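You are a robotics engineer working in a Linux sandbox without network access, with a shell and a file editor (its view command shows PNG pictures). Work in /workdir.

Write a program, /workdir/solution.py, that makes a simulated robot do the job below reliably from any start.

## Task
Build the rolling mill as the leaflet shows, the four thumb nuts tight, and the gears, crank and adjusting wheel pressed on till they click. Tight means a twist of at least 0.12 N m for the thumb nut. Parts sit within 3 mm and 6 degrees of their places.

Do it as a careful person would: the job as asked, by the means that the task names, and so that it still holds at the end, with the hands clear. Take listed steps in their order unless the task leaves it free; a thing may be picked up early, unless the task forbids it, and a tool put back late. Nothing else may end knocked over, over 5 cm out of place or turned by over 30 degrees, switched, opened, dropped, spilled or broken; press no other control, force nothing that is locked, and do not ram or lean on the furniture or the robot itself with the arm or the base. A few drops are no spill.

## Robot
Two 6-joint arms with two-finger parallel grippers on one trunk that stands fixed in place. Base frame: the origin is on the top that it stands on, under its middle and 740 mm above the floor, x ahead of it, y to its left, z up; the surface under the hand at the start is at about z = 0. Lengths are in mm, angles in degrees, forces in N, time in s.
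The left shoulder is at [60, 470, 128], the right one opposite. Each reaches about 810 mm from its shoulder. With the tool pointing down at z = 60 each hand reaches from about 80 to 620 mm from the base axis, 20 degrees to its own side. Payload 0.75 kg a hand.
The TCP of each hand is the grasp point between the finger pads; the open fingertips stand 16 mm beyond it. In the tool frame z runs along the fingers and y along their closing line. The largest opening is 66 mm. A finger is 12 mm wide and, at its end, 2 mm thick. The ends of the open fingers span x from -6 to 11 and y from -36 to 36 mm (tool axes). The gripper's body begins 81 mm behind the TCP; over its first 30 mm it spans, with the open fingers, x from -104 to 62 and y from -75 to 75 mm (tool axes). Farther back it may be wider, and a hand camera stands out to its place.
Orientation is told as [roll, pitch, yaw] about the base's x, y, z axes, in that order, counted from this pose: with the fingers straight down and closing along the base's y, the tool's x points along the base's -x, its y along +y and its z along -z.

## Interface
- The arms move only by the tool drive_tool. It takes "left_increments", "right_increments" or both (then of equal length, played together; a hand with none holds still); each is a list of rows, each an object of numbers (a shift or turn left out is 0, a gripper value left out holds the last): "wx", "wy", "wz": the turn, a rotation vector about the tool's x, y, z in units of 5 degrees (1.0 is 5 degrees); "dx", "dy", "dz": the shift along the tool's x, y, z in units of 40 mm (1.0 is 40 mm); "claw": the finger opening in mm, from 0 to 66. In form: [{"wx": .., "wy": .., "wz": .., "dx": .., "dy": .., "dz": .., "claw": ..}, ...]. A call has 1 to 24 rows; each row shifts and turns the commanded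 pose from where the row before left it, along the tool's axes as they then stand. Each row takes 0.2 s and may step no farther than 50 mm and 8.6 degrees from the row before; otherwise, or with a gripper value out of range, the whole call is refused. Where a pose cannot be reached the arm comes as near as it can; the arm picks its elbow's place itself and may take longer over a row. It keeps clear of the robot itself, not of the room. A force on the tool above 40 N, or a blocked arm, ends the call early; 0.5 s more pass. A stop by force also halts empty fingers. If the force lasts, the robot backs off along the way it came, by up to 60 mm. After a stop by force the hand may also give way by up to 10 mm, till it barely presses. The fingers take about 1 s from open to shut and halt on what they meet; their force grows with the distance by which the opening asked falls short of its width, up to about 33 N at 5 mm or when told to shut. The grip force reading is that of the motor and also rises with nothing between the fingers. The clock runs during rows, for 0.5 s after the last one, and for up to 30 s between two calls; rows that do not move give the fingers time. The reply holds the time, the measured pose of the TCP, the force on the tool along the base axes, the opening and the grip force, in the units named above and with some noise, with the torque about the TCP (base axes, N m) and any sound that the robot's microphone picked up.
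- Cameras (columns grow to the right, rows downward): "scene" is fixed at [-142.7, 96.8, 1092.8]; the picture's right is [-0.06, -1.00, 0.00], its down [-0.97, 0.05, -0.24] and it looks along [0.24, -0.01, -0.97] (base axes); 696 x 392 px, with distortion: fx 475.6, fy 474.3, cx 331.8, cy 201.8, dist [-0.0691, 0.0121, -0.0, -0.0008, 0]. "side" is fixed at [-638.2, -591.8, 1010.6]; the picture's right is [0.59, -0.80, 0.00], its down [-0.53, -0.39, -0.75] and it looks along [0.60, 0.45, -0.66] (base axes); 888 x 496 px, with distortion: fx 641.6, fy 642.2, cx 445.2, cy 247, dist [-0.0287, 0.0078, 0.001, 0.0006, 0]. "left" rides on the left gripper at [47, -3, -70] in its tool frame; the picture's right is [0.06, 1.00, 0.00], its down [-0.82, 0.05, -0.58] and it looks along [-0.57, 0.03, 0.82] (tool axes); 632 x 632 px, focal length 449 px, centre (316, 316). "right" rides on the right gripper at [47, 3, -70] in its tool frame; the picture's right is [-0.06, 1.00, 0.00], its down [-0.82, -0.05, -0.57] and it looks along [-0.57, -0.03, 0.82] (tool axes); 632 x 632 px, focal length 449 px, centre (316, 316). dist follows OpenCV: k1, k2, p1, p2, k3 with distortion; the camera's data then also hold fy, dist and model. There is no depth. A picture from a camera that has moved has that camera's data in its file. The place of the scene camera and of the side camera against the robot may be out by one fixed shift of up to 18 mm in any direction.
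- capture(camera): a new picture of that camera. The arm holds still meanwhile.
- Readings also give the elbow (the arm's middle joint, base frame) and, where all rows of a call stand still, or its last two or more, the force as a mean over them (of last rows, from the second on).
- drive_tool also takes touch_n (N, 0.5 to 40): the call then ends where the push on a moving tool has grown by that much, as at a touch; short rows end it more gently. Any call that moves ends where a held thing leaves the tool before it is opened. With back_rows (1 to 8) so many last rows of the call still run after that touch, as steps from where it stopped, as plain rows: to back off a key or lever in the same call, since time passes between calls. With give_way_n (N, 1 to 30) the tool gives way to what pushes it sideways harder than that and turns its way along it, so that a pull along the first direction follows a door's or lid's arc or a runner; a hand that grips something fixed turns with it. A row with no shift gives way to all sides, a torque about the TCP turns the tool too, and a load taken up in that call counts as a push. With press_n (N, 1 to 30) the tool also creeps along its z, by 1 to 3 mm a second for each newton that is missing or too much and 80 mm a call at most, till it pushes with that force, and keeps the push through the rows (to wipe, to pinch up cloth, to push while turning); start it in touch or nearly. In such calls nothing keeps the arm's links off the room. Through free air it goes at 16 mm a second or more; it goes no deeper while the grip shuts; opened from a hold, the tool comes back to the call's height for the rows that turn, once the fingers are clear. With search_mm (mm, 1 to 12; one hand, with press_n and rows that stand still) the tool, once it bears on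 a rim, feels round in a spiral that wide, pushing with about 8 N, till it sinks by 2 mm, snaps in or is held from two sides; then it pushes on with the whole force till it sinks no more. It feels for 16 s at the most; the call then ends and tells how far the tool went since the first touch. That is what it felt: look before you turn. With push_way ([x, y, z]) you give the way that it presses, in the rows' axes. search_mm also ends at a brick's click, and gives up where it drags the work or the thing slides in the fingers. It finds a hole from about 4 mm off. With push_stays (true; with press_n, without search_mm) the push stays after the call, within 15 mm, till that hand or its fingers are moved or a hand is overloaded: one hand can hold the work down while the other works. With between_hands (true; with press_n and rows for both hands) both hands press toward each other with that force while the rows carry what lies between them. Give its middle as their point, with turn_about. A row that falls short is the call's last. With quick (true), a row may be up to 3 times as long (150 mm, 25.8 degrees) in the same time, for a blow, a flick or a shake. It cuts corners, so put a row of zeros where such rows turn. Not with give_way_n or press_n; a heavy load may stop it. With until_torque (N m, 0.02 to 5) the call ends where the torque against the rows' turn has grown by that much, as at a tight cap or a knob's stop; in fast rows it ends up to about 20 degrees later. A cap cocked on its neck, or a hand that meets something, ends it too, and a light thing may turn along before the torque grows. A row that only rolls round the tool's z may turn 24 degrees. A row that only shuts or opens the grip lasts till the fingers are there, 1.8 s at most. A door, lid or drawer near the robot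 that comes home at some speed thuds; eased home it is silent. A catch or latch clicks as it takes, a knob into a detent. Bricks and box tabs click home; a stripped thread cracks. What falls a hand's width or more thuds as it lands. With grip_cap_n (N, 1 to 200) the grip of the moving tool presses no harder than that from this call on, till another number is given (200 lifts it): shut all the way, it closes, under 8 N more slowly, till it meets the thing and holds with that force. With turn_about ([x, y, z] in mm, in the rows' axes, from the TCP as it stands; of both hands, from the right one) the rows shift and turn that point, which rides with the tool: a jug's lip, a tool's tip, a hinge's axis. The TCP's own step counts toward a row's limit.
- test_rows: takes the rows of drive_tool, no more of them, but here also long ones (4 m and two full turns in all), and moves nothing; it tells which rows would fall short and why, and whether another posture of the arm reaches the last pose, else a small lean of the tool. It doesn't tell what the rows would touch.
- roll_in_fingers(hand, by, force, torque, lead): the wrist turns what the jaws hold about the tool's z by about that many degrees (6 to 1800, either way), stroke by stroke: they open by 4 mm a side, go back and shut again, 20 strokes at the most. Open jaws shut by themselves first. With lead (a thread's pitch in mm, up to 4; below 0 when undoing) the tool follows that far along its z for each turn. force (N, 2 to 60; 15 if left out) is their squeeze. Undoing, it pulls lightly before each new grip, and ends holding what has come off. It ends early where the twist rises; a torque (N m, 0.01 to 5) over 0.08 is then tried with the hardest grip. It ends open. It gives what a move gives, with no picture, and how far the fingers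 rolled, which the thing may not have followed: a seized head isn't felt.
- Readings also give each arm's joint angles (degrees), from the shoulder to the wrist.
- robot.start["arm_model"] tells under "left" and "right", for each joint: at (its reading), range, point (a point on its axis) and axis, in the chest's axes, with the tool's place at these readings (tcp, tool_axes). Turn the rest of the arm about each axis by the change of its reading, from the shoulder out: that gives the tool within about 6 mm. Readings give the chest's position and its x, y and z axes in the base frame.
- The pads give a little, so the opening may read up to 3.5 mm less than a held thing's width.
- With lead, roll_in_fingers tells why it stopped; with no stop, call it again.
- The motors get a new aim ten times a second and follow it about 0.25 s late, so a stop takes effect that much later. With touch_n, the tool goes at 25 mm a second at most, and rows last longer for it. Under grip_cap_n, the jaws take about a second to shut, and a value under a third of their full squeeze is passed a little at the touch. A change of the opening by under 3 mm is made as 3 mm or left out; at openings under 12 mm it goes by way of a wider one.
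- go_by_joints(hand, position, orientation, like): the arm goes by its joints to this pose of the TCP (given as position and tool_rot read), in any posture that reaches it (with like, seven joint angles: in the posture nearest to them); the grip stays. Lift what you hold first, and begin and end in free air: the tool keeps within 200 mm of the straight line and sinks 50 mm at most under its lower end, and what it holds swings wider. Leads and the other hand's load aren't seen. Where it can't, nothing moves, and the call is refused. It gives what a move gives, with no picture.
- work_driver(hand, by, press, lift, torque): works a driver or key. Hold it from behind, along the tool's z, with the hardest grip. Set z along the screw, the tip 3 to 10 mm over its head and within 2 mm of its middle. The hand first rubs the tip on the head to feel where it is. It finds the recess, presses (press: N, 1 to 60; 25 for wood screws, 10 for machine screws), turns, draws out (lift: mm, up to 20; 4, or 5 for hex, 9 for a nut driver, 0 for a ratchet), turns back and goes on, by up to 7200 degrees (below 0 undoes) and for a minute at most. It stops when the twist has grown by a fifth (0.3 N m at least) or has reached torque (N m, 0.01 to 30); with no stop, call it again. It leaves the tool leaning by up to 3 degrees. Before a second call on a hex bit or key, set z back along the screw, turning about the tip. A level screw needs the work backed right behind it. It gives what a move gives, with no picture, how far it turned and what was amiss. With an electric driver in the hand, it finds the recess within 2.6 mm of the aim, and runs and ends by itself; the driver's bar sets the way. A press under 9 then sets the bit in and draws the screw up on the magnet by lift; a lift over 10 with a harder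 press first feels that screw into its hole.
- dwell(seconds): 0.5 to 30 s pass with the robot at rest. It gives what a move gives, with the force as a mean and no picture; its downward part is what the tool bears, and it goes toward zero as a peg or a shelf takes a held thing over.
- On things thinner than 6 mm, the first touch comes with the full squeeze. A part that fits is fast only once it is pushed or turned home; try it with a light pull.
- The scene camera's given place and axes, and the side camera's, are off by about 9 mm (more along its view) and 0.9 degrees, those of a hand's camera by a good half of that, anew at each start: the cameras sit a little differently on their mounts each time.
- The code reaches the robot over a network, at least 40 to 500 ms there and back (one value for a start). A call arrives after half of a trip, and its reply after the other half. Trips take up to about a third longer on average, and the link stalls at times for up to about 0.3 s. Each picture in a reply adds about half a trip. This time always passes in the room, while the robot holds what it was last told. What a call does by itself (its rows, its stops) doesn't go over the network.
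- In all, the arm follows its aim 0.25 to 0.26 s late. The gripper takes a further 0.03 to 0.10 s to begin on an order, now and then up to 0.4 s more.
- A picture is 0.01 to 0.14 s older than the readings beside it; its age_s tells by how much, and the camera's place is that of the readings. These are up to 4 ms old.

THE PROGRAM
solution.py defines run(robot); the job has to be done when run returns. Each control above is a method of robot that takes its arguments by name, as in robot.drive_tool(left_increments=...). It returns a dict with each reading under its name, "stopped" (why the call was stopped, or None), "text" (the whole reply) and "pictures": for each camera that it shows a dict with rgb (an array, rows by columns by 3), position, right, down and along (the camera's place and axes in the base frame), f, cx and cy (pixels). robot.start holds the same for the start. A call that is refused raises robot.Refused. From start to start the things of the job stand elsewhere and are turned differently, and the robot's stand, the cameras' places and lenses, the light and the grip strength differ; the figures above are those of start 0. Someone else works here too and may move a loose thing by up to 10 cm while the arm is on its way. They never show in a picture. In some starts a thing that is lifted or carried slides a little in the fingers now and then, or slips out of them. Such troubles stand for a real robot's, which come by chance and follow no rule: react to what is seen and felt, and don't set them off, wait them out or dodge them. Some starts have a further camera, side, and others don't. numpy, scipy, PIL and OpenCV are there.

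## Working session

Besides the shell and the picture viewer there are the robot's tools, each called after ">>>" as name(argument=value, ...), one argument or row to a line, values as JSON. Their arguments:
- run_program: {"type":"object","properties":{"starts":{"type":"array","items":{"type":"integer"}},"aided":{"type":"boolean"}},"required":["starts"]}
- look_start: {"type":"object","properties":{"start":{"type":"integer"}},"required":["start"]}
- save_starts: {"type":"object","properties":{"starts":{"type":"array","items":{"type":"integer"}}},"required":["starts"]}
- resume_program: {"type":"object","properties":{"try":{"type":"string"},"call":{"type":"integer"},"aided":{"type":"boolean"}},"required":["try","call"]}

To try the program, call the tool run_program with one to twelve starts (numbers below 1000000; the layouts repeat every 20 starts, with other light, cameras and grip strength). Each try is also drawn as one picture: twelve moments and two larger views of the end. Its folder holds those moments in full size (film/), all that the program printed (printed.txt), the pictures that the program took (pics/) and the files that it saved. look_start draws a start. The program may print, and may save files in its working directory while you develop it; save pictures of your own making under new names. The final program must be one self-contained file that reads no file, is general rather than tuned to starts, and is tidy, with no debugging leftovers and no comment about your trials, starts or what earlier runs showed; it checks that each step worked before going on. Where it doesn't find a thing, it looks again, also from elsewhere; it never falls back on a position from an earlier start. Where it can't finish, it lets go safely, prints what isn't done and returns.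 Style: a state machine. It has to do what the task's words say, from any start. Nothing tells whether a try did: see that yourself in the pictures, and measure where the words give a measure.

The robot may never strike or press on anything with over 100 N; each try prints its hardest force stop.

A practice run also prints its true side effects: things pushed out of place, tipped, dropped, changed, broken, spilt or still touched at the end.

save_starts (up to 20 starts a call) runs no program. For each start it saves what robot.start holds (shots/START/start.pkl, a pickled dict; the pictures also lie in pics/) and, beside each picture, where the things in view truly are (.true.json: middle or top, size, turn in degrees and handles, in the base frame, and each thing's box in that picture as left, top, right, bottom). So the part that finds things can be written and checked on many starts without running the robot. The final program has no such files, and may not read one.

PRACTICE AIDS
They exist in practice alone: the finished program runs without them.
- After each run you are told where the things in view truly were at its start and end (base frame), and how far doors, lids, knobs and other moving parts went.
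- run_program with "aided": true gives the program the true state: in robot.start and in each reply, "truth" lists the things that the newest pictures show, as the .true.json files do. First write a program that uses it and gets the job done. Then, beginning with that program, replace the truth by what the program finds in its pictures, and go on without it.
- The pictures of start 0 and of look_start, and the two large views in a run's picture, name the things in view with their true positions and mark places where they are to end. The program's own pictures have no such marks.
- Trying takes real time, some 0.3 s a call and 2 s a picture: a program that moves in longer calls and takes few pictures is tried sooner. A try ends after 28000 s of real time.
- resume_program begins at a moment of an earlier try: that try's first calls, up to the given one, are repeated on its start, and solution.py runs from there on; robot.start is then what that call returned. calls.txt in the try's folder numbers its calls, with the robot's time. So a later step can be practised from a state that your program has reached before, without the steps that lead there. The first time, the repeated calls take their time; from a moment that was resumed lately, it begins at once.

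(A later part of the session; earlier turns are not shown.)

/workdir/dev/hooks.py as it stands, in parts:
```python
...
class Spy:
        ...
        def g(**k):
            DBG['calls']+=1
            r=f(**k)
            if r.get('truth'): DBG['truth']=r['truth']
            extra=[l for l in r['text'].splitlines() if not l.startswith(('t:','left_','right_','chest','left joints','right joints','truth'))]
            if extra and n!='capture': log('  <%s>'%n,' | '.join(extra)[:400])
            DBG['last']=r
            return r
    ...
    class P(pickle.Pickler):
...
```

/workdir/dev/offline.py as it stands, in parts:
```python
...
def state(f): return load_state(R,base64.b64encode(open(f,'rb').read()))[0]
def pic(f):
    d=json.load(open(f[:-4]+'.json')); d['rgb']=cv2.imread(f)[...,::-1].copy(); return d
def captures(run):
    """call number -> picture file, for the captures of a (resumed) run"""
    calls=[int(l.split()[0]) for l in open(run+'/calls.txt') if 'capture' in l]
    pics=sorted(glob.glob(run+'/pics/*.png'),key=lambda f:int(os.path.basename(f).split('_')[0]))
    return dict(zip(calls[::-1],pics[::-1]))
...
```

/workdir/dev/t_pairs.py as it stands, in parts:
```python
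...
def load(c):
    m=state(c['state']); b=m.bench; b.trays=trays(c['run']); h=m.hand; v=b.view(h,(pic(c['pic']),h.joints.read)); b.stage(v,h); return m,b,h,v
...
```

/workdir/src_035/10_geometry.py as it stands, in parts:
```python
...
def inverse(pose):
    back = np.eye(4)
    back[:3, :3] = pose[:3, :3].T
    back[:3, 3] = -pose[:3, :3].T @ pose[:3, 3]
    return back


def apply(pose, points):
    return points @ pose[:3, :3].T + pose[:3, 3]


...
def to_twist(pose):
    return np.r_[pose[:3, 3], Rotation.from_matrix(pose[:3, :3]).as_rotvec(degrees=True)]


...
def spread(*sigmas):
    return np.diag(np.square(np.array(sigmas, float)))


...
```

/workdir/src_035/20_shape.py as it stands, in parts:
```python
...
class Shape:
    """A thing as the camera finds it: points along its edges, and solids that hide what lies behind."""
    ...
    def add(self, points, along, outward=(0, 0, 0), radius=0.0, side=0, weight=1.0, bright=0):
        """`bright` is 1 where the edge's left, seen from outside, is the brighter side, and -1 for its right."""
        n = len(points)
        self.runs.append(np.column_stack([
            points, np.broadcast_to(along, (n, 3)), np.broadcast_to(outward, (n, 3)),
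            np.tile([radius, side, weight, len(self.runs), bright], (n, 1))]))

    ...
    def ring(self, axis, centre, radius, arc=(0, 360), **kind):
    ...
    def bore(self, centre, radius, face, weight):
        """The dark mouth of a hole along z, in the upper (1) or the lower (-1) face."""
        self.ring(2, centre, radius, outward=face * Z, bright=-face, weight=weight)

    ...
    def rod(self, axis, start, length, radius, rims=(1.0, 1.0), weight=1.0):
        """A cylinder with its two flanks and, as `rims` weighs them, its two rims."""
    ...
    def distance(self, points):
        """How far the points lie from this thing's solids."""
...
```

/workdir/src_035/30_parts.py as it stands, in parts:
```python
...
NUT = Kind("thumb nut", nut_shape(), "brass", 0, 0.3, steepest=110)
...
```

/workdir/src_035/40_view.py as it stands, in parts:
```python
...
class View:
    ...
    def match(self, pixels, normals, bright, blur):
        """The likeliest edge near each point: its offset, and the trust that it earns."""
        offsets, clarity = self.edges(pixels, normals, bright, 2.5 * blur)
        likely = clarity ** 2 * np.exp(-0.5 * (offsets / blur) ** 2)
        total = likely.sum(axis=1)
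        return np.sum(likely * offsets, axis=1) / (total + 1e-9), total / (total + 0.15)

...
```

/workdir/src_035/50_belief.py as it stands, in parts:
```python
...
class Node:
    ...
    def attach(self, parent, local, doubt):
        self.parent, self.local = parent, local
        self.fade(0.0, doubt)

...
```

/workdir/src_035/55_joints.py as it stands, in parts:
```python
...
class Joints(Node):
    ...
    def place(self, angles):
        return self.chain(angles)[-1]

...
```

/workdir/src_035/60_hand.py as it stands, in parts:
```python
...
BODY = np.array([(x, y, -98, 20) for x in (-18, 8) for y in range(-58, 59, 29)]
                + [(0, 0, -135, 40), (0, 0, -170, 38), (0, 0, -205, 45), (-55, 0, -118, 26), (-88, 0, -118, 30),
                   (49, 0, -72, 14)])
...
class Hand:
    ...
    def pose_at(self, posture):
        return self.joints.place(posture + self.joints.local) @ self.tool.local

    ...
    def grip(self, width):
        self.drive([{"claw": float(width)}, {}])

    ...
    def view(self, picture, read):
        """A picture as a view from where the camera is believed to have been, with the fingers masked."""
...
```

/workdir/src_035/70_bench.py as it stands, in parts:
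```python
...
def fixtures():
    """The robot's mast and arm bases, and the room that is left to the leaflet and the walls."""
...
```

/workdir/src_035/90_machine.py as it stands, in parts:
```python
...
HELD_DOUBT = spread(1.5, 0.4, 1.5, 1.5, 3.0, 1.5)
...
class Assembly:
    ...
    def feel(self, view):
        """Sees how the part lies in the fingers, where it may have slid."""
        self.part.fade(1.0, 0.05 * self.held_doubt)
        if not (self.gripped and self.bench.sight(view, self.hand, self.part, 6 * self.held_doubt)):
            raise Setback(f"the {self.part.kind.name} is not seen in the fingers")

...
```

```bash
cd /workdir; cat > dev/t_nut.py <<'E'
exec(open('/workdir/dev/offline.py').read())
import sys,re
log=lambda *a:None
flush_view=lambda:None
def shape(top,low):
    s=Shape(1.0)
    s.rod(2,(0,0,0),12.8,10.45,rims=(0.5,top))
    s.ring(2,(0,0,14),9.45); s.bore((0,0,12.7),4.3,1,2); s.ring(2,(0,0,0),9.45,outward=-Z); s.bore((0,0,1.3),4.3,-1,2)
    return s
VAR=[(shape(0,0),3.0,1.5),(shape(0.7,0),3.0,1.5),(shape(0,0),1.2,1.5),(shape(0.7,0),1.2,1.5)]
for run in sys.argv[1:]:
    run='/workdir/runs/'+run; L=open(run+'/log.txt').read().splitlines(); caps=captures(run)
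    for i,l in enumerate(L):
        m_=re.match(r'\[ *(\d+).*== carry thumb nut',l)
        if not m_ or 'recover' in L[i-1]: continue
        n=int(m_[1])
        if n not in caps: continue
        out=[]
        for sh,sp,sz in VAR:
            m=state(run+'/s%04d_carry.bin'%n); DBG['m']=m; NUT.shape=sh; HELD_DOUBT=spread(1.5,.4,sz,min(1.5,sp),sp,1.5)
            if m.part.fallen: break
            m.part.attach(m.hand.tool,inverse(m.grip.pose),m.held_doubt)
            v=m.hand.view(pic(caps[n]),m.hand.joints.read)
            try: m.feel(v); ok=''
            except Setback: ok='!'
            t=to_twist(m.part.local@m.grip.pose); out.append('x%4.1f z%4.1f p%4.1f s%.2f/%.2f%s'%(t[0],t[2],t[4],DBG['fits'][0][0].score,DBG['fits'][-1][0].score,ok))
        print(run[-2:],n,m.hand.side[0],' | '.join(out),flush=True)
E
nproc; export OMP_NUM_THREADS=1; (python3 dev/t_nut.py 035_start82 035_start85 035_start86 035_start87 > /tmp/n1 2>&1 & python3 dev/t_nut.py 035_start89 035_start91 035_start93 035_start94 > /tmp/n2 2>&1 & python3 dev/t_nut.py 035_start96 035_start97 035_start99 > /tmp/n3 2>&1; wait); cat /tmp/n1 /tmp/n2 /tmp/n3 | cut -c1-140
```

```text
2
82 500 r x-1.8 z-0.4 p-0.5 s0.45/0.46 | x-1.7 z-0.3 p-0.7 s0.49/0.49 | x-1.8 z-0.4 p-0.5 s0.46/0.46 | x-1.7 z-0.3 p-0.7 s0.49/0.49
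82 532 l x-1.8 z-1.9 p-1.4 s0.56/0.56 | x-2.0 z-1.7 p-0.9 s0.61/0.61 | x-1.8 z-1.9 p-1.3 s0.56/0.56 | x-1.9 z-1.7 p-0.9 s0.61/0.61
82 666 r x-1.6 z 0.6 p-0.4 s0.53/0.55 | x-1.5 z 0.4 p-0.7 s0.58/0.58 | x-1.7 z 0.6 p-0.3 s0.53/0.55 | x-1.5 z 0.4 p-0.6 s0.58/0.58
82 723 l x-1.3 z 0.9 p-1.1 s0.56/0.56 | x-1.4 z 1.0 p-0.8 s0.61/0.60 | x-1.3 z 0.9 p-1.0 s0.56/0.56 | x-1.4 z 1.0 p-0.7 s0.60/0.60
82 864 r x-0.8 z-2.8 p-7.7 s0.58/0.59 | x-3.1 z-0.2 p-1.6 s0.52/0.51 | x-1.6 z-1.8 p-5.1 s0.49/0.58 | x-3.1 z-0.2 p-1.4 s0.52/0.51
82 1058 r x 0.3 z-2.8 p-7.3 s0.56/0.57 | x-2.0 z 0.1 p-1.4 s0.58/0.58 | x-1.9 z 0.1 p-1.5 s0.53/0.57 | x-1.9 z-0.0 p-1.2 s0.57/0.58
85 440 r x 0.6 z-0.2 p 0.0 s0.60/0.60 | x 0.7 z-0.2 p-0.2 s0.63/0.63 | x 0.6 z-0.2 p 0.0 s0.60/0.60 | x 0.7 z-0.2 p-0.2 s0.63/0.63
85 473 l x-1.0 z-1.0 p-1.1 s0.50/0.55 | x-1.2 z-0.8 p-0.8 s0.56/0.57 | x-1.0 z-1.0 p-1.1 s0.50/0.50 | x-1.2 z-0.8 p-0.8 s0.56/0.57
85 607 r x-0.8 z 0.0 p-0.3 s0.52/0.52 | x-0.8 z 0.2 p-0.5 s0.56/0.56 | x-0.8 z 0.0 p-0.3 s0.52/0.52 | x-0.8 z 0.2 p-0.4 s0.56/0.56
85 662 l 
85 794 r x 0.4 z 0.1 p 0.3 s0.58/0.58 | x 0.4 z 0.1 p 0.1 s0.61/0.61 | x 0.4 z 0.1 p 0.3 s0.58/0.58 | x 0.4 z 0.1 p 0.1 s0.61/0.61
86 442 r x-1.7 z 0.5 p-1.2 s0.58/0.58 | x-1.8 z 0.7 p-1.2 s0.62/0.62 | x-1.7 z 0.5 p-1.1 s0.58/0.58 | x-1.8 z 0.7 p-1.1 s0.62/0.62
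86 474 l x-0.8 z-0.5 p-0.7 s0.46/0.48 | x-0.9 z-0.3 p-0.6 s0.52/0.52 | x-0.8 z-0.5 p-0.6 s0.46/0.48 | x-0.9 z-0.3 p-0.6 s0.52/0.52
86 606 r x-1.3 z 0.2 p-1.2 s0.57/0.57 | x-1.4 z 0.5 p-1.1 s0.61/0.61 | x-1.3 z 0.2 p-1.1 s0.57/0.57 | x-1.4 z 0.5 p-1.1 s0.61/0.61
86 638 l x-0.7 z 2.3 p-0.3 s0.50/0.50 | x-0.8 z 2.4 p-0.3 s0.54/0.54 | x-0.7 z 2.3 p-0.4 s0.49/0.49 | x-0.8 z 2.4 p-0.3 s0.54/0.54
86 771 r x-0.3 z-0.2 p-0.7 s0.56/0.57 | x-0.3 z-0.0 p-0.9 s0.61/0.61 | x-0.3 z-0.2 p-0.7 s0.56/0.57 | x-0.3 z-0.0 p-0.8 s0.61/0.61
86 925 r x-1.2 z 0.4 p-1.9 s0.62/0.63 | x-1.3 z 0.5 p-1.8 s0.67/0.67 | x-1.2 z 0.4 p-1.7 s0.62/0.62 | x-1.3 z 0.5 p-1.6 s0.67/0.67
87 512 r x-1.4 z 0.2 p-0.8 s0.58/0.58 | x-1.4 z 0.2 p-1.0 s0.63/0.63 | x-1.4 z 0.2 p-0.8 s0.59/0.58 | x-1.4 z 0.2 p-1.0 s0.63/0.63
87 544 l x 1.0 z 2.3 p-0.5 s0.54/0.54 | x 0.9 z 2.4 p-0.4 s0.59/0.59 | x 1.0 z 2.2 p-0.4 s0.54/0.54 | x 0.9 z 2.4 p-0.4 s0.59/0.59
87 726 r x-2.0 z 0.2 p-1.1 s0.54/0.54 | x-2.0 z 0.3 p-1.1 s0.58/0.59 | x-2.0 z 0.2 p-1.0 s0.54/0.55 | x-2.0 z 0.3 p-1.0 s0.59/0.59
87 758 l x 0.9 z 2.4 p-0.3 s0.55/0.55 | x 0.8 z 2.6 p-0.1 s0.59/0.59 | x 0.9 z 2.4 p-0.3 s0.55/0.55 | x 0.8 z 2.6 p-0.1 s0.59/0.59
87 823 l 
87 899 l 
87 1055 r x-3.4 z-0.8 p-1.0 s0.65/0.65 | x-3.4 z-0.8 p-1.0 s0.68/0.68 | x-3.4 z-0.8 p-0.9 s0.65/0.65 | x-3.4 z-0.8 p-0.9 s0.69/0.69
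87 1201 r x-1.9 z 0.3 p-0.7 s0.52/0.52 | x-1.9 z 0.4 p-0.8 s0.58/0.58 | x-1.9 z 0.3 p-0.6 s0.52/0.52 | x-1.9 z 0.4 p-0.7 s0.57/0.58
89 407 r x-2.5 z-0.8 p-1.3 s0.51/0.51 | x-2.6 z-0.5 p-1.2 s0.56/0.56 | x-2.5 z-0.8 p-1.2 s0.51/0.51 | x-2.6 z-0.5 p-1.1 s0.56/0.56
89 449 l x 1.6 z-1.6 p-0.9 s0.58/0.58 | x 1.5 z-1.3 p-0.9 s0.63/0.63 | x 1.6 z-1.5 p-0.9 s0.58/0.59 | x 1.5 z-1.3 p-0.9 s0.63/0.63
89 573 r x-2.0 z 0.2 p-1.6 s0.57/0.56 | x-1.9 z 0.1 p-1.6 s0.61/0.61 | x-2.0 z 0.2 p-1.4 s0.57/0.56 | x-1.9 z 0.1 p-1.4 s0.61/0.61
89 606 l x 1.1 z-2.0 p-0.8 s0.55/0.55 | x 1.1 z-1.8 p-0.8 s0.61/0.60 | x 1.1 z-2.0 p-0.8 s0.55/0.55 | x 1.1 z-1.8 p-0.7 s0.61/0.61
89 764 r x-1.5 z 0.4 p-1.9 s0.57/0.57 | x-1.6 z 0.5 p-1.7 s0.61/0.61 | x-1.6 z 0.5 p-1.6 s0.58/0.57 | x-1.6 z 0.5 p-1.6 s0.61/0.61
89 889 r x-0.8 z 0.1 p-0.8 s0.56/0.56 | x-0.8 z 0.2 p-0.9 s0.59/0.59 | x-0.9 z 0.1 p-0.7 s0.56/0.56 | x-0.8 z 0.2 p-0.8 s0.59/0.59
91 409 r x-1.1 z 0.3 p-1.1 s0.57/0.56 | x-1.0 z 0.3 p-1.4 s0.60/0.60 | x-1.1 z 0.3 p-1.0 s0.57/0.57 | x-1.0 z 0.3 p-1.3 s0.60/0.60
91 450 l x-1.4 z 2.0 p-0.3 s0.50/0.50 | x-1.5 z 2.3 p-0.5 s0.53/0.53 | x-1.4 z 2.0 p-0.3 s0.50/0.50 | x-1.5 z 2.3 p-0.4 s0.53/0.53
91 586 r x-1.8 z-0.5 p-1.4 s0.54/0.54 | x-1.9 z-0.3 p-1.3 s0.58/0.58 | x-1.8 z-0.5 p-1.2 s0.55/0.54 | x-1.9 z-0.3 p-1.2 s0.58/0.59
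91 627 l x 0.2 z-2.1 p-1.3 s0.51/0.51 | x 0.2 z-1.9 p-1.3 s0.55/0.55 | x 0.2 z-2.1 p-1.2 s0.51/0.51 | x 0.2 z-2.0 p-1.2 s0.55/0.55
91 764 r x 0.1 z-1.7 p-8.2 s0.61/0.61 | x-2.4 z 0.4 p-1.7 s0.61/0.61 | x-2.4 z 0.4 p-1.5 s0.56/0.61 | x-2.4 z 0.4 p-1.5 s0.61/0.61
91 896 r x-1.2 z 0.5 p-2.2 s0.62/0.61 | x-1.3 z 0.7 p-1.9 s0.66/0.66 | x-1.2 z 0.5 p-2.0 s0.61/0.62 | x-1.3 z 0.7 p-1.8 s0.66/0.66
93 490 r x-1.0 z 0.2 p-0.6 s0.55/0.55 | x-1.1 z 0.5 p-0.6 s0.59/0.60 | x-1.0 z 0.2 p-0.6 s0.55/0.55 | x-1.1 z 0.4 p-0.5 s0.59/0.59
93 523 l x 0.2 z 0.5 p 0.1 s0.45/0.45 | x 0.1 z 0.8 p 0.3 s0.51/0.51 | x 0.2 z 0.5 p 0.1 s0.45/0.45 | x 0.1 z 0.8 p 0.3 s0.51/0.51
93 651 r x-1.1 z-0.6 p-1.3 s0.54/0.54 | x-1.2 z-0.3 p-1.2 s0.58/0.58 | x-1.1 z-0.6 p-1.2 s0.54/0.54 | x-1.2 z-0.3 p-1.1 s0.58/0.58
93 683 l x 0.2 z 2.7 p-0.6 s0.49/0.49 | x 0.1 z 2.9 p-0.6 s0.55/0.55 | x 0.2 z 2.7 p-0.6 s0.49/0.49 | x 0.1 z 2.9 p-0.5 s0.55/0.55
93 817 r x-0.4 z-0.6 p-0.9 s0.66/0.66 | x-0.4 z-0.6 p-0.8 s0.69/0.69 | x-0.4 z-0.6 p-0.8 s0.66/0.66 | x-0.4 z-0.6 p-0.7 s0.69/0.69
93 972 r x-1.2 z-0.1 p-1.1 s0.54/0.54 | x-1.3 z 0.2 p-1.0 s0.58/0.58 | x-1.2 z-0.1 p-1.0 s0.54/0.54 | x-1.3 z 0.2 p-1.0 s0.58/0.58
94 436 r x-0.2 z 0.1 p-0.8 s0.49/0.49 | x-0.2 z 0.2 p-0.9 s0.54/0.54 | x-0.2 z 0.1 p-0.8 s0.49/0.49 | x-0.2 z 0.2 p-0.8 s0.55/0.54
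94 486 l x-1.4 z 2.2 p-0.2 s0.51/0.50 | x-1.5 z 2.4 p-0.2 s0.55/0.55 | x-1.4 z 2.2 p-0.2 s0.51/0.50 | x-1.5 z 2.4 p-0.2 s0.55/0.55
94 622 r x-0.6 z-0.3 p-0.6 s0.55/0.55 | x-0.6 z-0.1 p-0.7 s0.60/0.60 | x-0.6 z-0.3 p-0.6 s0.55/0.56 | x-0.6 z-0.1 p-0.7 s0.60/0.60
94 663 l x-2.2 z 4.1 p-0.4 s0.53/0.53 | x-2.3 z 4.3 p-0.2 s0.57/0.56 | x-2.2 z 4.1 p-0.3 s0.53/0.53 | x-2.3 z 4.3 p-0.2 s0.56/0.56
94 797 r x-0.5 z-0.1 p-0.8 s0.54/0.52 | x-0.5 z 0.1 p-0.9 s0.57/0.57 | x-0.5 z-0.1 p-0.7 s0.54/0.53 | x-0.5 z 0.1 p-0.9 s0.57/0.57
94 932 r x-0.0 z 0.3 p-0.3 s0.54/0.54 | x 0.0 z 0.4 p-0.4 s0.59/0.59 | x-0.0 z 0.3 p-0.3 s0.54/0.54 | x 0.0 z 0.4 p-0.4 s0.59/0.59
96 457 r x 0.7 z-2.1 p-8.4 s0.53/0.53 | x-1.7 z 0.1 p-1.7 s0.55/0.55 | x-1.8 z 0.2 p-1.4 s0.50/0.53 | x-1.8 z 0.1 p-1.5 s0.55/0.55
96 489 l x 0.4 z-1.0 p-1.6 s0.54/0.55 | x 0.3 z-0.8 p-1.3 s0.61/0.61 | x 0.4 z-1.0 p-1.4 s0.54/0.54 | x 0.3 z-0.8 p-1.2 s0.61/0.61
96 661 r 
96 693 l x-0.1 z 0.9 p-0.7 s0.53/0.53 | x-0.1 z 1.0 p-0.7 s0.58/0.58 | x-0.1 z 0.9 p-0.6 s0.52/0.53 | x-0.1 z 1.0 p-0.6 s0.58/0.58
96 848 r x 0.1 z-1.4 p-8.5 s0.58/0.58 | x-2.5 z 0.8 p-1.6 s0.60/0.60 | x-2.7 z 0.9 p-1.2 s0.56/0.58 | x-2.5 z 0.8 p-1.4 s0.60/0.60
96 980 r x-2.2 z 0.5 p-2.8 s0.56/0.59 | x-2.5 z 0.9 p-2.3 s0.62/0.62 | x-2.3 z 0.6 p-2.4 s0.56/0.59 | x-2.5 z 0.8 p-2.0 s0.62/0.62
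97 490 r x-2.5 z 1.0 p-0.5 s0.77/0.76 | x-2.4 z 0.9 p-0.6 s0.78/0.78 | x-2.5 z 1.0 p-0.5 s0.76/0.76 | x-2.4 z 0.9 p-0.5 s0.78/0.78
97 522 l x 1.1 z 0.8 p-0.6 s0.66/0.66 | x 1.0 z 1.1 p-0.4 s0.68/0.68 | x 1.1 z 0.8 p-0.6 s0.66/0.66 | x 1.0 z 1.1 p-0.4 s0.68/0.68
97 647 r x-2.9 z 0.2 p-1.3 s0.63/0.63 | x-2.9 z 0.1 p-1.2 s0.67/0.67 | x-2.9 z 0.2 p-1.2 s0.63/0.63 | x-2.9 z 0.1 p-1.1 s0.67/0.67
97 679 l x 1.2 z 0.6 p-1.1 s0.68/0.67 | x 1.0 z 0.9 p-0.9 s0.70/0.70 | x 1.2 z 0.6 p-1.0 s0.67/0.67 | x 1.0 z 0.9 p-0.8 s0.70/0.70
97 727 l 
97 882 r x-2.4 z 1.1 p-1.4 s0.60/0.60 | x-2.4 z 1.1 p-1.2 s0.64/0.64 | x-2.4 z 1.1 p-1.2 s0.60/0.60 | x-2.4 z 1.1 p-1.2 s0.64/0.64
97 1065 r x-1.2 z 0.2 p-1.1 s0.72/0.72 | x-1.1 z 0.2 p-1.2 s0.74/0.74 | x-1.2 z 0.3 p-1.0 s0.72/0.72 | x-1.1 z 0.2 p-1.1 s0.74/0.74
99 398 r x-1.7 z 0.6 p-0.7 s0.55/0.55 | x-1.8 z 0.8 p-0.4 s0.59/0.59 | x-1.7 z 0.6 p-0.6 s0.55/0.55 | x-1.8 z 0.8 p-0.4 s0.59/0.59
99 440 l x 0.1 z-0.0 p-1.1 s0.46/0.47 | x-0.0 z 0.2 p-1.0 s0.53/0.53 | x 0.1 z-0.1 p-1.0 s0.46/0.47 | x-0.0 z 0.2 p-0.9 s0.52/0.53
99 571 r x-1.6 z-0.1 p-0.6 s0.53/0.53 | x-1.7 z 0.1 p-0.4 s0.58/0.58 | x-1.6 z-0.1 p-0.5 s0.53/0.53 | x-1.7 z 0.1 p-0.4 s0.58/0.58
99 603 l x-0.3 z 0.2 p-1.0 s0.49/0.49 | x-0.3 z 0.3 p-1.0 s0.53/0.53 | x-0.3 z 0.2 p-0.9 s0.50/0.49 | x-0.3 z 0.3 p-0.9 s0.53/0.54
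99 784 r x-1.7 z 0.6 p-1.1 s0.58/0.58 | x-1.9 z 0.9 p-0.8 s0.62/0.62 | x-1.7 z 0.6 p-1.0 s0.58/0.58 | x-1.9 z 0.9 p-0.7 s0.62/0.62
99 949 r x-2.5 z 0.0 p-1.3 s0.62/0.62 | x-2.7 z 0.2 p-0.8 s0.66/0.66 | x-2.6 z 0.1 p-1.2 s0.62/0.62 | x-2.7 z 0.2 p-0.8 s0.66/0.66
```

```bash
cd /workdir; cat > /tmp/t2.py <<'E'
exec(open('/workdir/dev/offline.py').read())
np.set_printoptions(precision=0,suppress=True,linewidth=200)
import re
m=state('/workdir/runs/035_start85/s1002_reach.bin'); b=m.bench
base=Shape(); base.rods+=[(2, np.array([60.0, -470, 25]), 140, 60)]
def gaps(h,q):
    T=h.joints.place(q); P=apply(T,BODY[:,:3]); d=[(s.distance(P)-BODY[:,3]) for s in (b.fixtures[0],base)]
    return [(round(x.min()),int(x.argmin()),P[x.argmin()].round(0)) for x in d]
rows=[]
for run in sorted(glob.glob('/workdir/runs/03[1-5]_start*')):
    if not os.path.exists(run+'/arm.pkl'): continue
    bad={int(re.match(r'\[ *(\d+)',l)[1]) for l in open(run+'/log.txt') if "meet the robot" in l and '<drive' in l}
    for a in pickle.load(open(run+'/arm.pkl','rb')):
        if a[1]!='right': continue
        h=b.hands['right']; g=gaps(h,a[5])
        if a[0] in bad: print('BAD',run[-11:],a[0],a[2],a[5],g)
        elif g[0][0]<16 or g[1][0]<32: rows.append((g[0][0],g[1][0],run[-11:],a[0],a[2],a[5],g))
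for k in (0,1):
    print('closest fine',k); seen=set()
    for r in sorted(rows,key=lambda r:r[k]):
        if (r[2],r[3]//30) not in seen and len(seen)<14: seen.add((r[2],r[3]//30)); print(' ',r[2:6],r[6][k])
E
OMP_NUM_THREADS=1 python3 /tmp/t2.py 2>&1 | cut -c1-230
```

```text
BAD 033_start64 239 put_down [ 90.  16. 113.  -6.  70. -14.] [(-13, 14, array([ 42., -41., 109.])), (218, 15, array([  85., -179.,  110.]))]
BAD 035_start85 778 reach [ 96. -32. 151.  -1.  66. -26.] [(185, 14, array([  -0., -249.,  183.])), (29, 15, array([  74., -368.,  147.]))]
BAD 035_start85 970 reach [ 95. -29. 154.  -1.  59. -12.] [(174, 14, array([  21., -243.,  158.])), (20, 15, array([  64., -376.,  123.]))]
BAD 035_start85 980 reach [ 96. -29. 154.  -1.  59. -11.] [(173, 14, array([  22., -241.,  160.])), (20, 15, array([  62., -376.,  123.]))]
BAD 035_start85 990 reach [ 95. -30. 154.  -1.  59. -11.] [(174, 14, array([  23., -242.,  159.])), (20, 15, array([  64., -376.,  123.]))]
BAD 035_start85 1000 reach [ 95. -29. 155.  -2.  58.  -8.] [(173, 14, array([  26., -241.,  157.])), (20, 15, array([  62., -376.,  120.]))]
BAD 035_start85 1010 reach [ 96. -30. 155.  -1.  59. -11.] [(175, 14, array([  20., -243.,  160.])), (20, 15, array([  64., -376.,  123.]))]
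BAD 035_start85 1020 reach [ 95. -30. 154.  -1.  59. -13.] [(174, 14, array([  20., -242.,  161.])), (21, 15, array([  64., -375.,  124.]))]
BAD 035_start85 1030 reach [ 96. -30. 155.  -1.  59. -10.] [(175, 14, array([  22., -243.,  160.])), (20, 15, array([  62., -376.,  123.]))]
BAD 035_start85 1040 reach [ 95. -30. 155.  -1.  59. -10.] [(175, 14, array([  23., -243.,  159.])), (19, 15, array([  62., -377.,  122.]))]
BAD 035_start85 1047 reach [ 96. -33. 152.  -1.  65. -22.] [(184, 14, array([   5., -248.,  181.])), (25, 15, array([  71., -371.,  144.]))]
BAD 035_start86 1372 put_down [ 91.  26. 101. -10.  95. -10.] [(-10, 14, array([ 56., -37.,  73.])), (232, 15, array([  86., -165.,  132.]))]
BAD 035_start86 1373 recover [ 91.  26. 100. -10.  97. -10.] [(-8, 14, array([ 56., -32.,  77.])), (237, 15, array([  86., -160.,  137.]))]
BAD 035_start86 1374 recover [ 91.  26.  99. -10.  97. -10.] [(-7, 14, array([ 56., -32.,  77.])), (237, 15, array([  86., -160.,  138.]))]
BAD 035_start99 933 reach [103. -28. 155.   0.  53. -23.] [(182, 14, array([ -26., -250.,  159.])), (35, 15, array([  54., -361.,  113.]))]
closest fine 0
  ('033_start64', 233, 'put_down', array([ 90.,  14., 112.,  -6.,  72., -15.])) (-13, 14, array([ 42., -42., 123.]))
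  ('035_start86', 1378, 'put_down', array([ 91.,  26., 101., -10.,  94., -10.])) (-11, 14, array([ 56., -37.,  73.]))
  ('035_start86', 1380, 'put_down', array([ 91.,  26., 102., -10.,  94., -10.])) (-11, 14, array([ 56., -37.,  72.]))
  ('035_start86', 1282, 'put_down', array([ 90.,  24., 105.,  -9.,  86., -11.])) (-10, 14, array([ 56., -39.,  73.]))
  ('033_start64', 240, 'put_down', array([ 89.,  16., 113.,  -7.,  69., -14.])) (-9, 14, array([ 49., -40., 109.]))
  ('035_start86', 1290, 'put_down', array([ 90.,  18., 102.,  -9.,  95., -12.])) (-3, 14, array([ 56., -40., 121.]))
  ('035_start93', 1218, 'reach', array([ 88.,  18., 106.,   3.,  81.,  -1.])) (1, 14, array([ 68., -28., 111.]))
  ('031_start78', 223, 'reach', array([100.,  -2., 119.,   1.,  61.,  -9.])) (9, 14, array([-27., -72., 218.]))
  ('035_start97', 1300, 'reach', array([ 88.,  13., 116.,  -3.,  66.,  -7.])) (9, 14, array([ 65., -49., 112.]))
  ('035_start82', 852, 'reach', array([ 97.,  -2., 119.,  -1.,  64., -12.])) (12, 14, array([ -9., -75., 209.]))
  ('031_start64', 176, 'reach', array([ 87.,  19., 103.,  -2.,  85.,  -2.])) (14, 14, array([ 83., -23., 121.]))
  ('031_start64', 180, 'reach', array([ 87.,  21., 105.,  -2.,  81.,  -2.])) (14, 14, array([ 83., -23., 100.]))
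  ('031_start75', 180, 'grasp', array([ 88.,  -2., 105.,  -3.,  77., -47.])) (14, 14, array([ 12., -69., 279.]))
  ('033_start64', 204, 'reach', array([ 87.,  22., 105.,  -2.,  80.,  -1.])) (14, 14, array([ 83., -22.,  91.]))
closest fine 1
  ('035_start85', 1032, 'recover', array([ 96., -34., 151.,  -1.,  66., -10.])) (18, 15, array([  62., -378.,  147.]))
  ('035_start85', 992, 'recover', array([ 95., -34., 151.,  -1.,  66., -11.])) (19, 15, array([  63., -377.,  148.]))
  ('035_start85', 971, 'recover', array([ 96., -29., 154.,  -1.,  59., -12.])) (20, 15, array([  64., -376.,  122.]))
  ('035_start93', 816, 'grasp', array([105., -27., 151.,   4.,  56., -95.])) (27, 9, array([  37., -365.,  152.]))
  ('035_start82', 1052, 'reach', array([100., -28., 155.,  -1.,  54.,  -9.])) (28, 15, array([  54., -368.,  114.]))
  ('035_start85', 780, 'recover', array([ 96., -36., 147.,  -1.,  73., -26.])) (28, 15, array([  74., -370.,  171.]))
  ('035_start85', 775, 'reach', array([ 95., -35., 147.,  -0.,  72., -26.])) (29, 15, array([  73., -368.,  170.]))
  ('035_start91', 890, 'reach', array([110., -29., 155.,  -2.,  53.,  -2.])) (29, 15, array([  30., -371.,  114.]))
  ('035_start93', 808, 'reach', array([105., -28., 151.,   3.,  56., -94.])) (29, 9, array([  36., -363.,  154.]))
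  ('035_start99', 944, 'reach', array([103., -26., 156.,   0.,  51.,  -8.])) (29, 15, array([  44., -368.,  105.]))
  ('035_start82', 1046, 'reach', array([100., -35., 147.,  -1.,  69.,  -9.])) (30, 15, array([  53., -366.,  169.]))
  ('035_start87', 1037, 'recover', array([109., -31., 151.,  -3.,  62.,   0.])) (31, 15, array([  34., -368.,  142.]))
  ('035_start82', 862, 'grasp', array([ 97.,   5., 127.,  -1.,  50., -13.])) (183, 15, array([  42., -213.,   96.]))
  ('035_start99', 782, 'grasp', array([ 97.,   4., 127.,   0.,  49., -14.])) (185, 15, array([  40., -212.,   96.]))
```

```bash
cd /workdir; awk -F'[][]' '$2+0>=690 && $2+0<=724' runs/035_start96/log.txt | grep -v "sight . \(bottom\|spacer\|pressure\|yoke\|plain\|grooved\|gear\)" | cut -c1-240; grep -h "stopped in\|force" runs/035*/log.txt | grep -v "torque grew" | cut -c1-200
```

```text
[ 690 2069]    creep l 4 off [ 0.4  0.3 -0.3 -0.1  0.  -0.1]
[ 690 2069] == grasp thumb nut 
[ 691 2070]    grip 0 -> 18.6 33.2 
[ 693 2074]    sight l thumb nut True 0.52  603 [ 0.38 -0.02 -1.    0.21 -0.75  0.03] alt 0.53
[ 693 2074] == carry thumb nut inhand [-0.13 -0.05  0.93 -0.4  -0.67 -0.04]
[ 694 2079]    travel l [185.12  45.91 199.76] off [ 1.07  0.6   0.32 -0.15 -0.41  0.53] q [ 73.  16.  74.   2.  90. 139.]
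[ 694 2079] == align thumb nut inhand [-0.13 -0.05  0.93 -0.4  -0.67 -0.04]
[ 695 2080]    sight l thumb nut True 0.54  605 [-0.11  0.08  0.14 -0.01 -0.39  0.  ] alt 0.54
[ 695 2080]    sight l frame True 0.72  730 [-0.05 -0.19  0.    0.09  0.09 -0.01] alt 0.73
[ 695 2080]    sight l thumb nut True 0.73  740 [-0.26  0.54 -0.   -0.07 -0.01 -0.01] 
[ 698 2083]    creep l 3 off [-0.3 -0.5  0.5 -0.   0.3  0.2]
[ 699 2084]    sight l thumb nut True 0.56  609 [ 0.07  0.01 -0.01 -0.16 -0.28 -0.01] alt 0.56
[ 699 2084]    sight l frame True 0.72  655 [ 0.43 -0.25  0.05  0.01 -0.05  0.06] alt 0.73
[ 699 2084]    sight l thumb nut True 0.72  859 [ 0.1   0.46  0.07 -0.05 -0.05 -0.01] 
[ 703 2091]   <drive_tool> stops so far: 1, the hardest at 40 N | stopped in row 2 (left hand): the force on the tool passed its limit at 40 N (the readings are from after the stop); the commanded pose is now the measured one
[ 703 2091] SETBACK align thumb nut Setback('the left arm was stopped: stopped in row 2 (left hand): the force on the tool passed its limit at 40 N (the readings are from after the stop); the commanded pose is now the measured one')
[ 703 2091] == recover thumb nut inhand [ 0.1  -0.02  0.82 -0.42 -1.36 -0.01]
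[ 704 2095]   <drive_tool> stops so far: 1, the hardest at 40 N
[ 704 2095] == carry thumb nut inhand [ 0.1  -0.02  0.82 -0.42 -1.36 -0.01]
[ 705 2096]   <go_by_joints> stops so far: 1, the hardest at 40 N
[ 706 2097]   <drive_tool> stops so far: 1, the hardest at 40 N
[ 706 2097]    travel l [185.96  45.75 199.65] off [ 0.91 -0.68 -0.13  0.07 -0.48  0.05] q [ 73.  16.  74.   2.  89. 124.]
[ 706 2097] == align thumb nut inhand [ 0.1  -0.02  0.82 -0.42 -1.36 -0.01]
[ 707 2099]    sight l thumb nut True 0.50  606 [ 0.01  0.04 -0.09  0.16 -0.24  0.01] alt 0.57
[ 707 2099]    sight l frame True 0.78  588 [ 0.09 -0.31  0.07 -0.1  -0.05  0.02] alt 0.78
[ 707 2099]    sight l thumb nut True 0.74  765 [ 0.05  0.17  0.24  0.01 -0.07 -0.01] 
[ 708 2100]   <drive_tool> stops so far: 1, the hardest at 40 N
[ 709 2101]   <drive_tool> stops so far: 1, the hardest at 40 N
[ 710 2102]   <drive_tool> stops so far: 1, the hardest at 40 N
[ 710 2102]    creep l 3 off [ 0.6 -1.8 -2.5 -0.1 -0.1  0.1]
[ 711 2104]    sight l thumb nut True 0.56  605 [ 0.14 -0.03 -0.16  0.05 -0.39  0.01] alt 0.57
[ 711 2104]    sight l frame True 0.79  462 [-0.19 -0.08  0.03  0.03 -0.01  0.06] alt 0.79
[ 711 2104]    sight l thumb nut True 0.74  881 [-0.09  0.15 -0.25 -0.   -0.06 -0.01] 
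[ 712 2106]   <drive_tool> stops so far: 1, the hardest at 40 N
[ 713 2107]   <drive_tool> stops so far: 1, the hardest at 40 N
[ 714 2112]   <drive_tool> stops so far: 1, the hardest at 40 N
[ 714 2112]    creep l 3 off [ 1.   0.9 -0.8  0.3 -0.4 -0.1]
[ 715 2117]   <drive_tool> stops so far: 1, the hardest at 40 N
[ 716 2118]    sight l thumb nut True 0.56  606 [-0.07  0.02  0.07  0.15  0.12  0.01] alt 0.56
[ 716 2118]    sight l frame True 0.79  524 [-0.54  0.19  0.22 -0.03  0.08  0.15] alt 0.79
[ 716 2118]    sight l thumb nut True 0.74  832 [-0.36  0.3   0.34  0.09 -0.05 -0.01] 
[ 717 2119]   <drive_tool> stops so far: 1, the hardest at 40 N
[ 718 2120]   <drive_tool> stops so far: 1, the hardest at 40 N
[ 718 2120]    creep l 2 off [-0.6  0.1  3.6 -0.3  0.5  0.1]
[ 719 2122]    sight l thumb nut True 0.55  605 [ 0.09 -0.04 -0.09 -0.01 -0.15  0.  ] alt 0.55
[ 719 2122]    sight l frame True 0.75  535 [-0.06 -0.56  0.2  -0.02 -0.03  0.1 ] alt 0.76
[ 719 2122]    sight l thumb nut True 0.75  858 [-0.01 -0.16  0.11  0.03 -0.05  0.  ] 
[ 720 2123]   <drive_tool> stops so far: 1, the hardest at 40 N
[ 721 2124]   <drive_tool> stops so far: 1, the hardest at 40 N
[ 722 2126]   <drive_tool> stops so far: 1, the hardest at 40 N
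[ 723 2130]   <drive_tool> stops so far: 1, the hardest at 40 N
[ 723 2130]    creep l 4 off [-0.8  0.4 -1.7  0.3 -0.1 -0. ]
[ 723 2130] == insert thumb nut inhand [ 0.14 -0.09  1.01 -0.9  -1.91 -0.07] off seat [-0.81  0.37  7.7   0.33 -0.1  -0.01]
[ 724 2135]   <drive_tool> stops so far: 1, the hardest at 40 N
[ 724 2135]      feed lag [ 1.2  1.2  0.9  0.2 -0.2  0.1] dq [-0.   0.2 -0.1 -0.1 -0.3 -0.1] F [1.6, -3.4, 5.4]
[ 182  651]   <drive_tool> stopped in row 3 (left hand): the held thing left the tool; the commanded pose is now the measured one
[ 182  651] SETBACK grasp spacer bearing Setback('the left arm was stopped: stopped in row 3 (left hand): the held thing left the tool; the commanded pose is now the measured one')
[ 776 2274]   <drive_tool> stopped in row 3 (left hand): the held thing left the tool; the commanded pose is now the measured one
[ 776 2274] SETBACK carry thumb nut Setback('the left arm was stopped: stopped in row 3 (left hand): the held thing left the tool; the commanded pose is now the measured one')
[ 799 2342]   <drive_tool> stopped in row 3 (left hand): the held thing left the tool; the commanded pose is now the measured one
[ 799 2342] SETBACK grasp thumb nut Setback('the left arm was stopped: stopped in row 3 (left hand): the held thing left the tool; the commanded pose is now the measured one')
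[1343 4010]   <drive_tool> stopped in row 5 (right hand): the held thing left the tool; the commanded pose is now the measured one
[1343 4010] SETBACK carry gear Setback('the right arm was stopped: stopped in row 5 (right hand): the held thing left the tool; the commanded pose is now the measured one')
[1348 4023]   <drive_tool> stops so far: 1, the hardest at 50 N | stopped in row 5 (right hand): the force on the tool passed its limit at 50 N (the readings are from after the stop); the commanded po
[1348 4023] SETBACK search gear Setback('the right arm was stopped: stopped in row 5 (right hand): the force on the tool passed its limit at 50 N (the readings are from after the stop); the commanded 
[1351 4031]   <drive_tool> stops so far: 2, the hardest at 50 N | stopped in row 12 (right hand): the force on the tool passed its limit at 47 N (the readings are from after the stop); the commanded p
[1351 4031] SETBACK search gear Setback('the right arm was stopped: stopped in row 12 (right hand): the force on the tool passed its limit at 47 N (the readings are from after the stop); the commanded
[1354 4038]   <drive_tool> stops so far: 3, the hardest at 50 N | stopped in row 12 (right hand): the force on the tool passed its limit at 40 N (the readings are from after the stop); the commanded p
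[1354 4038] SETBACK search gear Setback('the right arm was stopped: stopped in row 12 (right hand): the force on the tool passed its limit at 40 N (the readings are from after the stop); the commanded
[1358 4058]   <drive_tool> stops so far: 4, the hardest at 50 N | stopped in row 21 (right hand): the arm was blocked; the commanded pose is now the measured one
[1358 4058] SETBACK search gear Setback('the right arm was stopped: stopped in row 21 (right hand): the arm was blocked; the commanded pose is now the measured one')
[ 342 1020]   <drive_tool> stopped in row 6 (left hand): the held thing left the tool; the commanded pose is now the measured one
[ 342 1020] SETBACK carry pressure block Setback('the left arm was stopped: stopped in row 6 (left hand): the held thing left the tool; the commanded pose is now the measured one')
[1149 3656]   <drive_tool> stopped in row 3 (right hand): the held thing left the tool; the commanded pose is now the measured one
[1149 3656] SETBACK grasp gear Setback('the right arm was stopped: stopped in row 3 (right hand): the held thing left the tool; the commanded pose is now the measured one')
[  93  422]   <drive_tool> stopped in row 3 (left hand): the held thing left the tool; the commanded pose is now the measured one
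[  93  422] SETBACK grasp bottom bearing Setback('the left arm was stopped: stopped in row 3 (left hand): the held thing left the tool; the commanded pose is now the measured one')
[ 216  743]   <drive_tool> stopped in row 4 (left hand): the held thing left the tool; the commanded pose is now the measured one
[ 216  743] SETBACK carry spacer bearing Setback('the left arm was stopped: stopped in row 4 (left hand): the held thing left the tool; the commanded pose is now the measured one')
[ 635 1941]   <drive_tool> stopped in row 3 (right hand): the held thing left the tool; the commanded pose is now the measured one
[ 635 1941] SETBACK grasp thumb nut Setback('the right arm was stopped: stopped in row 3 (right hand): the held thing left the tool; the commanded pose is now the measured one')
[ 703 2091]   <drive_tool> stops so far: 1, the hardest at 40 N | stopped in row 2 (left hand): the force on the tool passed its limit at 40 N (the readings are from after the stop); the commanded pos
[ 703 2091] SETBACK align thumb nut Setback('the left arm was stopped: stopped in row 2 (left hand): the force on the tool passed its limit at 40 N (the readings are from after the stop); the commande
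[1267 3945]   <drive_tool> stops so far: 1, the hardest at 40 N | stopped in row 3 (right hand): the held thing left the tool; the commanded pose is now the measured one
[1267 3945] SETBACK grasp crank Setback('the right arm was stopped: stopped in row 3 (right hand): the held thing left the tool; the commanded pose is now the measured one')
[ 428 1085]   <drive_tool> stopped in row 3 (left hand): the held thing left the tool; the commanded pose is now the measured one
[ 428 1085] SETBACK grasp yoke Setback('the left arm was stopped: stopped in row 3 (left hand): the held thing left the tool; the commanded pose is now the measured one')
[ 703 1965]   <drive_tool> stopped in row 4 (left hand): the held thing left the tool; the commanded pose is now the measured one
[ 703 1965] SETBACK align thumb nut Setback('the left arm was stopped: stopped in row 4 (left hand): the held thing left the tool; the commanded pose is now the measured one')
[ 897 2691]   <drive_tool> stopped in row 11 (right hand): the held thing left the tool; the commanded pose is now the measured one
```

```bash
cd /workdir; cat > /tmp/t3.py <<'E'
exec(open('/workdir/dev/offline.py').read())
np.set_printoptions(precision=1,suppress=True,linewidth=220)
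m=state('/workdir/runs/035_start96/s0694_align.bin'); h=m.hand
for a in pickle.load(open('/workdir/runs/035_start96/arm.pkl','rb')):
    if 693<=a[0]<=714 : print(a[0],a[2],'cmd',a[4],'read',a[5],'F',a[8],'T',a[9],'z %.1f want %.1f'%(h.pose_at(a[5])[2,3],h.pose_at(a[7])[2,3]))
E
OMP_NUM_THREADS=1 python3 /tmp/t3.py; sed -n '700,706p' runs/035_start96/calls.txt | cut -c1-400
```

```text
694 carry cmd [ 72.8  13.5  74.7   1.7  89.4 139.1] read [ 73.1  16.   74.    1.8  90.1 138.9] F [2.4, -6.8, 1.5] T [0.05, -0.01, -0.04] z 199.5 want 199.8
696 align cmd [ 72.5  12.9  78.1   2.2  85.9 139.3] read [ 72.9  15.4  77.2   2.1  86.6 139. ] F [1.8, -7.1, 1.0] T [0.1, -0.02, -0.08] z 187.0 want 186.5
697 align cmd [ 72.5  13.1  79.2   2.1  84.7 139.4] read [ 72.8  15.4  78.5   2.2  85.3 139. ] F [2.0, -6.9, 0.4] T [0.07, -0.01, -0.02] z 180.5 want 180.5
698 align cmd [ 72.5  13.4  79.8   1.9  84.1 139.4] read [ 72.7  15.3  79.2   2.2  84.5 139.2] F [1.8, -5.2, 1.2] T [0.09, 0.0, -0.08] z 177.0 want 176.5
700 align cmd [ 72.4  13.5  80.4   2.3  83.4 138.7] read [ 72.7  15.3  79.9   2.2  83.8 139.2] F [0.5, -3.3, 1.0] T [0.03, 0.0, 0.02] z 173.5 want 173.6
701 align cmd [ 72.4  13.8  80.8   2.4  82.9 138.5] read [ 72.7  15.3  80.6   2.5  83.1 139. ] F [0.8, -1.0, -0.4] T [-0.01, -0.03, 0.04] z 169.7 want 170.6
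702 align cmd [ 72.4  14.2  81.    2.2  82.7 138.5] read [ 72.7  15.3  80.7   2.5  82.7 138.8] F [0.6, -1.9, 2.2] T [0.05, 0.05, 0.07] z 169.2 want 168.1
703 align cmd [ 72.6  15.   81.5   1.7  82.6 138.9] read [ 72.8  15.8  81.1   2.   82.7 139.2] F [-0.6, -0.7, -0.6] T [0.1, -0.04, 0.0] z 163.3 want 163.3
704 recover cmd [ 72.4  13.4  77.5   2.3  85.8 138.6] read [ 72.7  15.   77.7   2.7  85.9 138.9] F [-0.4, -0.6, -2.0] T [-0.01, -0.03, 0.02] z 187.8 want 183.4
706 carry cmd [ 72.2  15.1  73.4   2.5  89.4 123.6] read [ 72.7  15.8  74.2   2.3  89.4 124. ] F [-2.5, 5.0, -3.3] T [0.04, -0.03, 0.06] z 199.5 want 199.4
708 align cmd [ 71.9  13.4  77.6   3.3  85.8 123.3] read [ 72.2  14.8  78.2   3.1  85.6 123.3] F [1.1, -6.5, 1.2] T [0.04, -0.02, -0.01] z 186.7 want 186.5
709 align cmd [ 72.2  14.3  78.3   2.8  84.9 123.7] read [ 72.2  14.8  78.5   3.   85.  123.5] F [0.5, 1.7, 0.5] T [-0.03, 0.0, -0.04] z 184.6 want 180.5
710 align cmd [ 72.5  15.2  79.    2.7  84.1 123.8] read [ 72.2  15.5  79.5   2.6  83.9 123.6] F [-0.3, -0.1, 2.0] T [0.04, -0.01, 0.0] z 174.0 want 176.5
712 align cmd [ 72.5  14.6  80.3   3.3  82.8 123.4] read [ 72.3  15.6  80.2   3.2  82.9 123.4] F [1.6, -2.2, 1.6] T [0.07, -0.03, 0.05] z 169.6 want 170.4
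713 align cmd [ 72.6  14.   80.9   2.9  82.2 123.4] read [ 72.3  15.6  81.    2.8  82.3 123.4] F [1.3, -6.7, 1.1] T [0.06, -0.01, 0.02] z 165.6 want 167.9
714 align cmd [ 72.6  13.6  81.3   3.3  81.7 123.4] read [ 72.3  15.5  81.3   3.   82.2 123.3] F [2.9, -4.3, 0.8] T [0.18, 0.0, -0.02] z 164.8 want 165.6
700 1087.9 s drive_tool
701 1088.9 s drive_tool
702 1089.9 s drive_tool
703 1091.1 s drive_tool
704 1092.7 s drive_tool
705 1093.7 s go_by_joints
706 1095.1 s drive_tool
```

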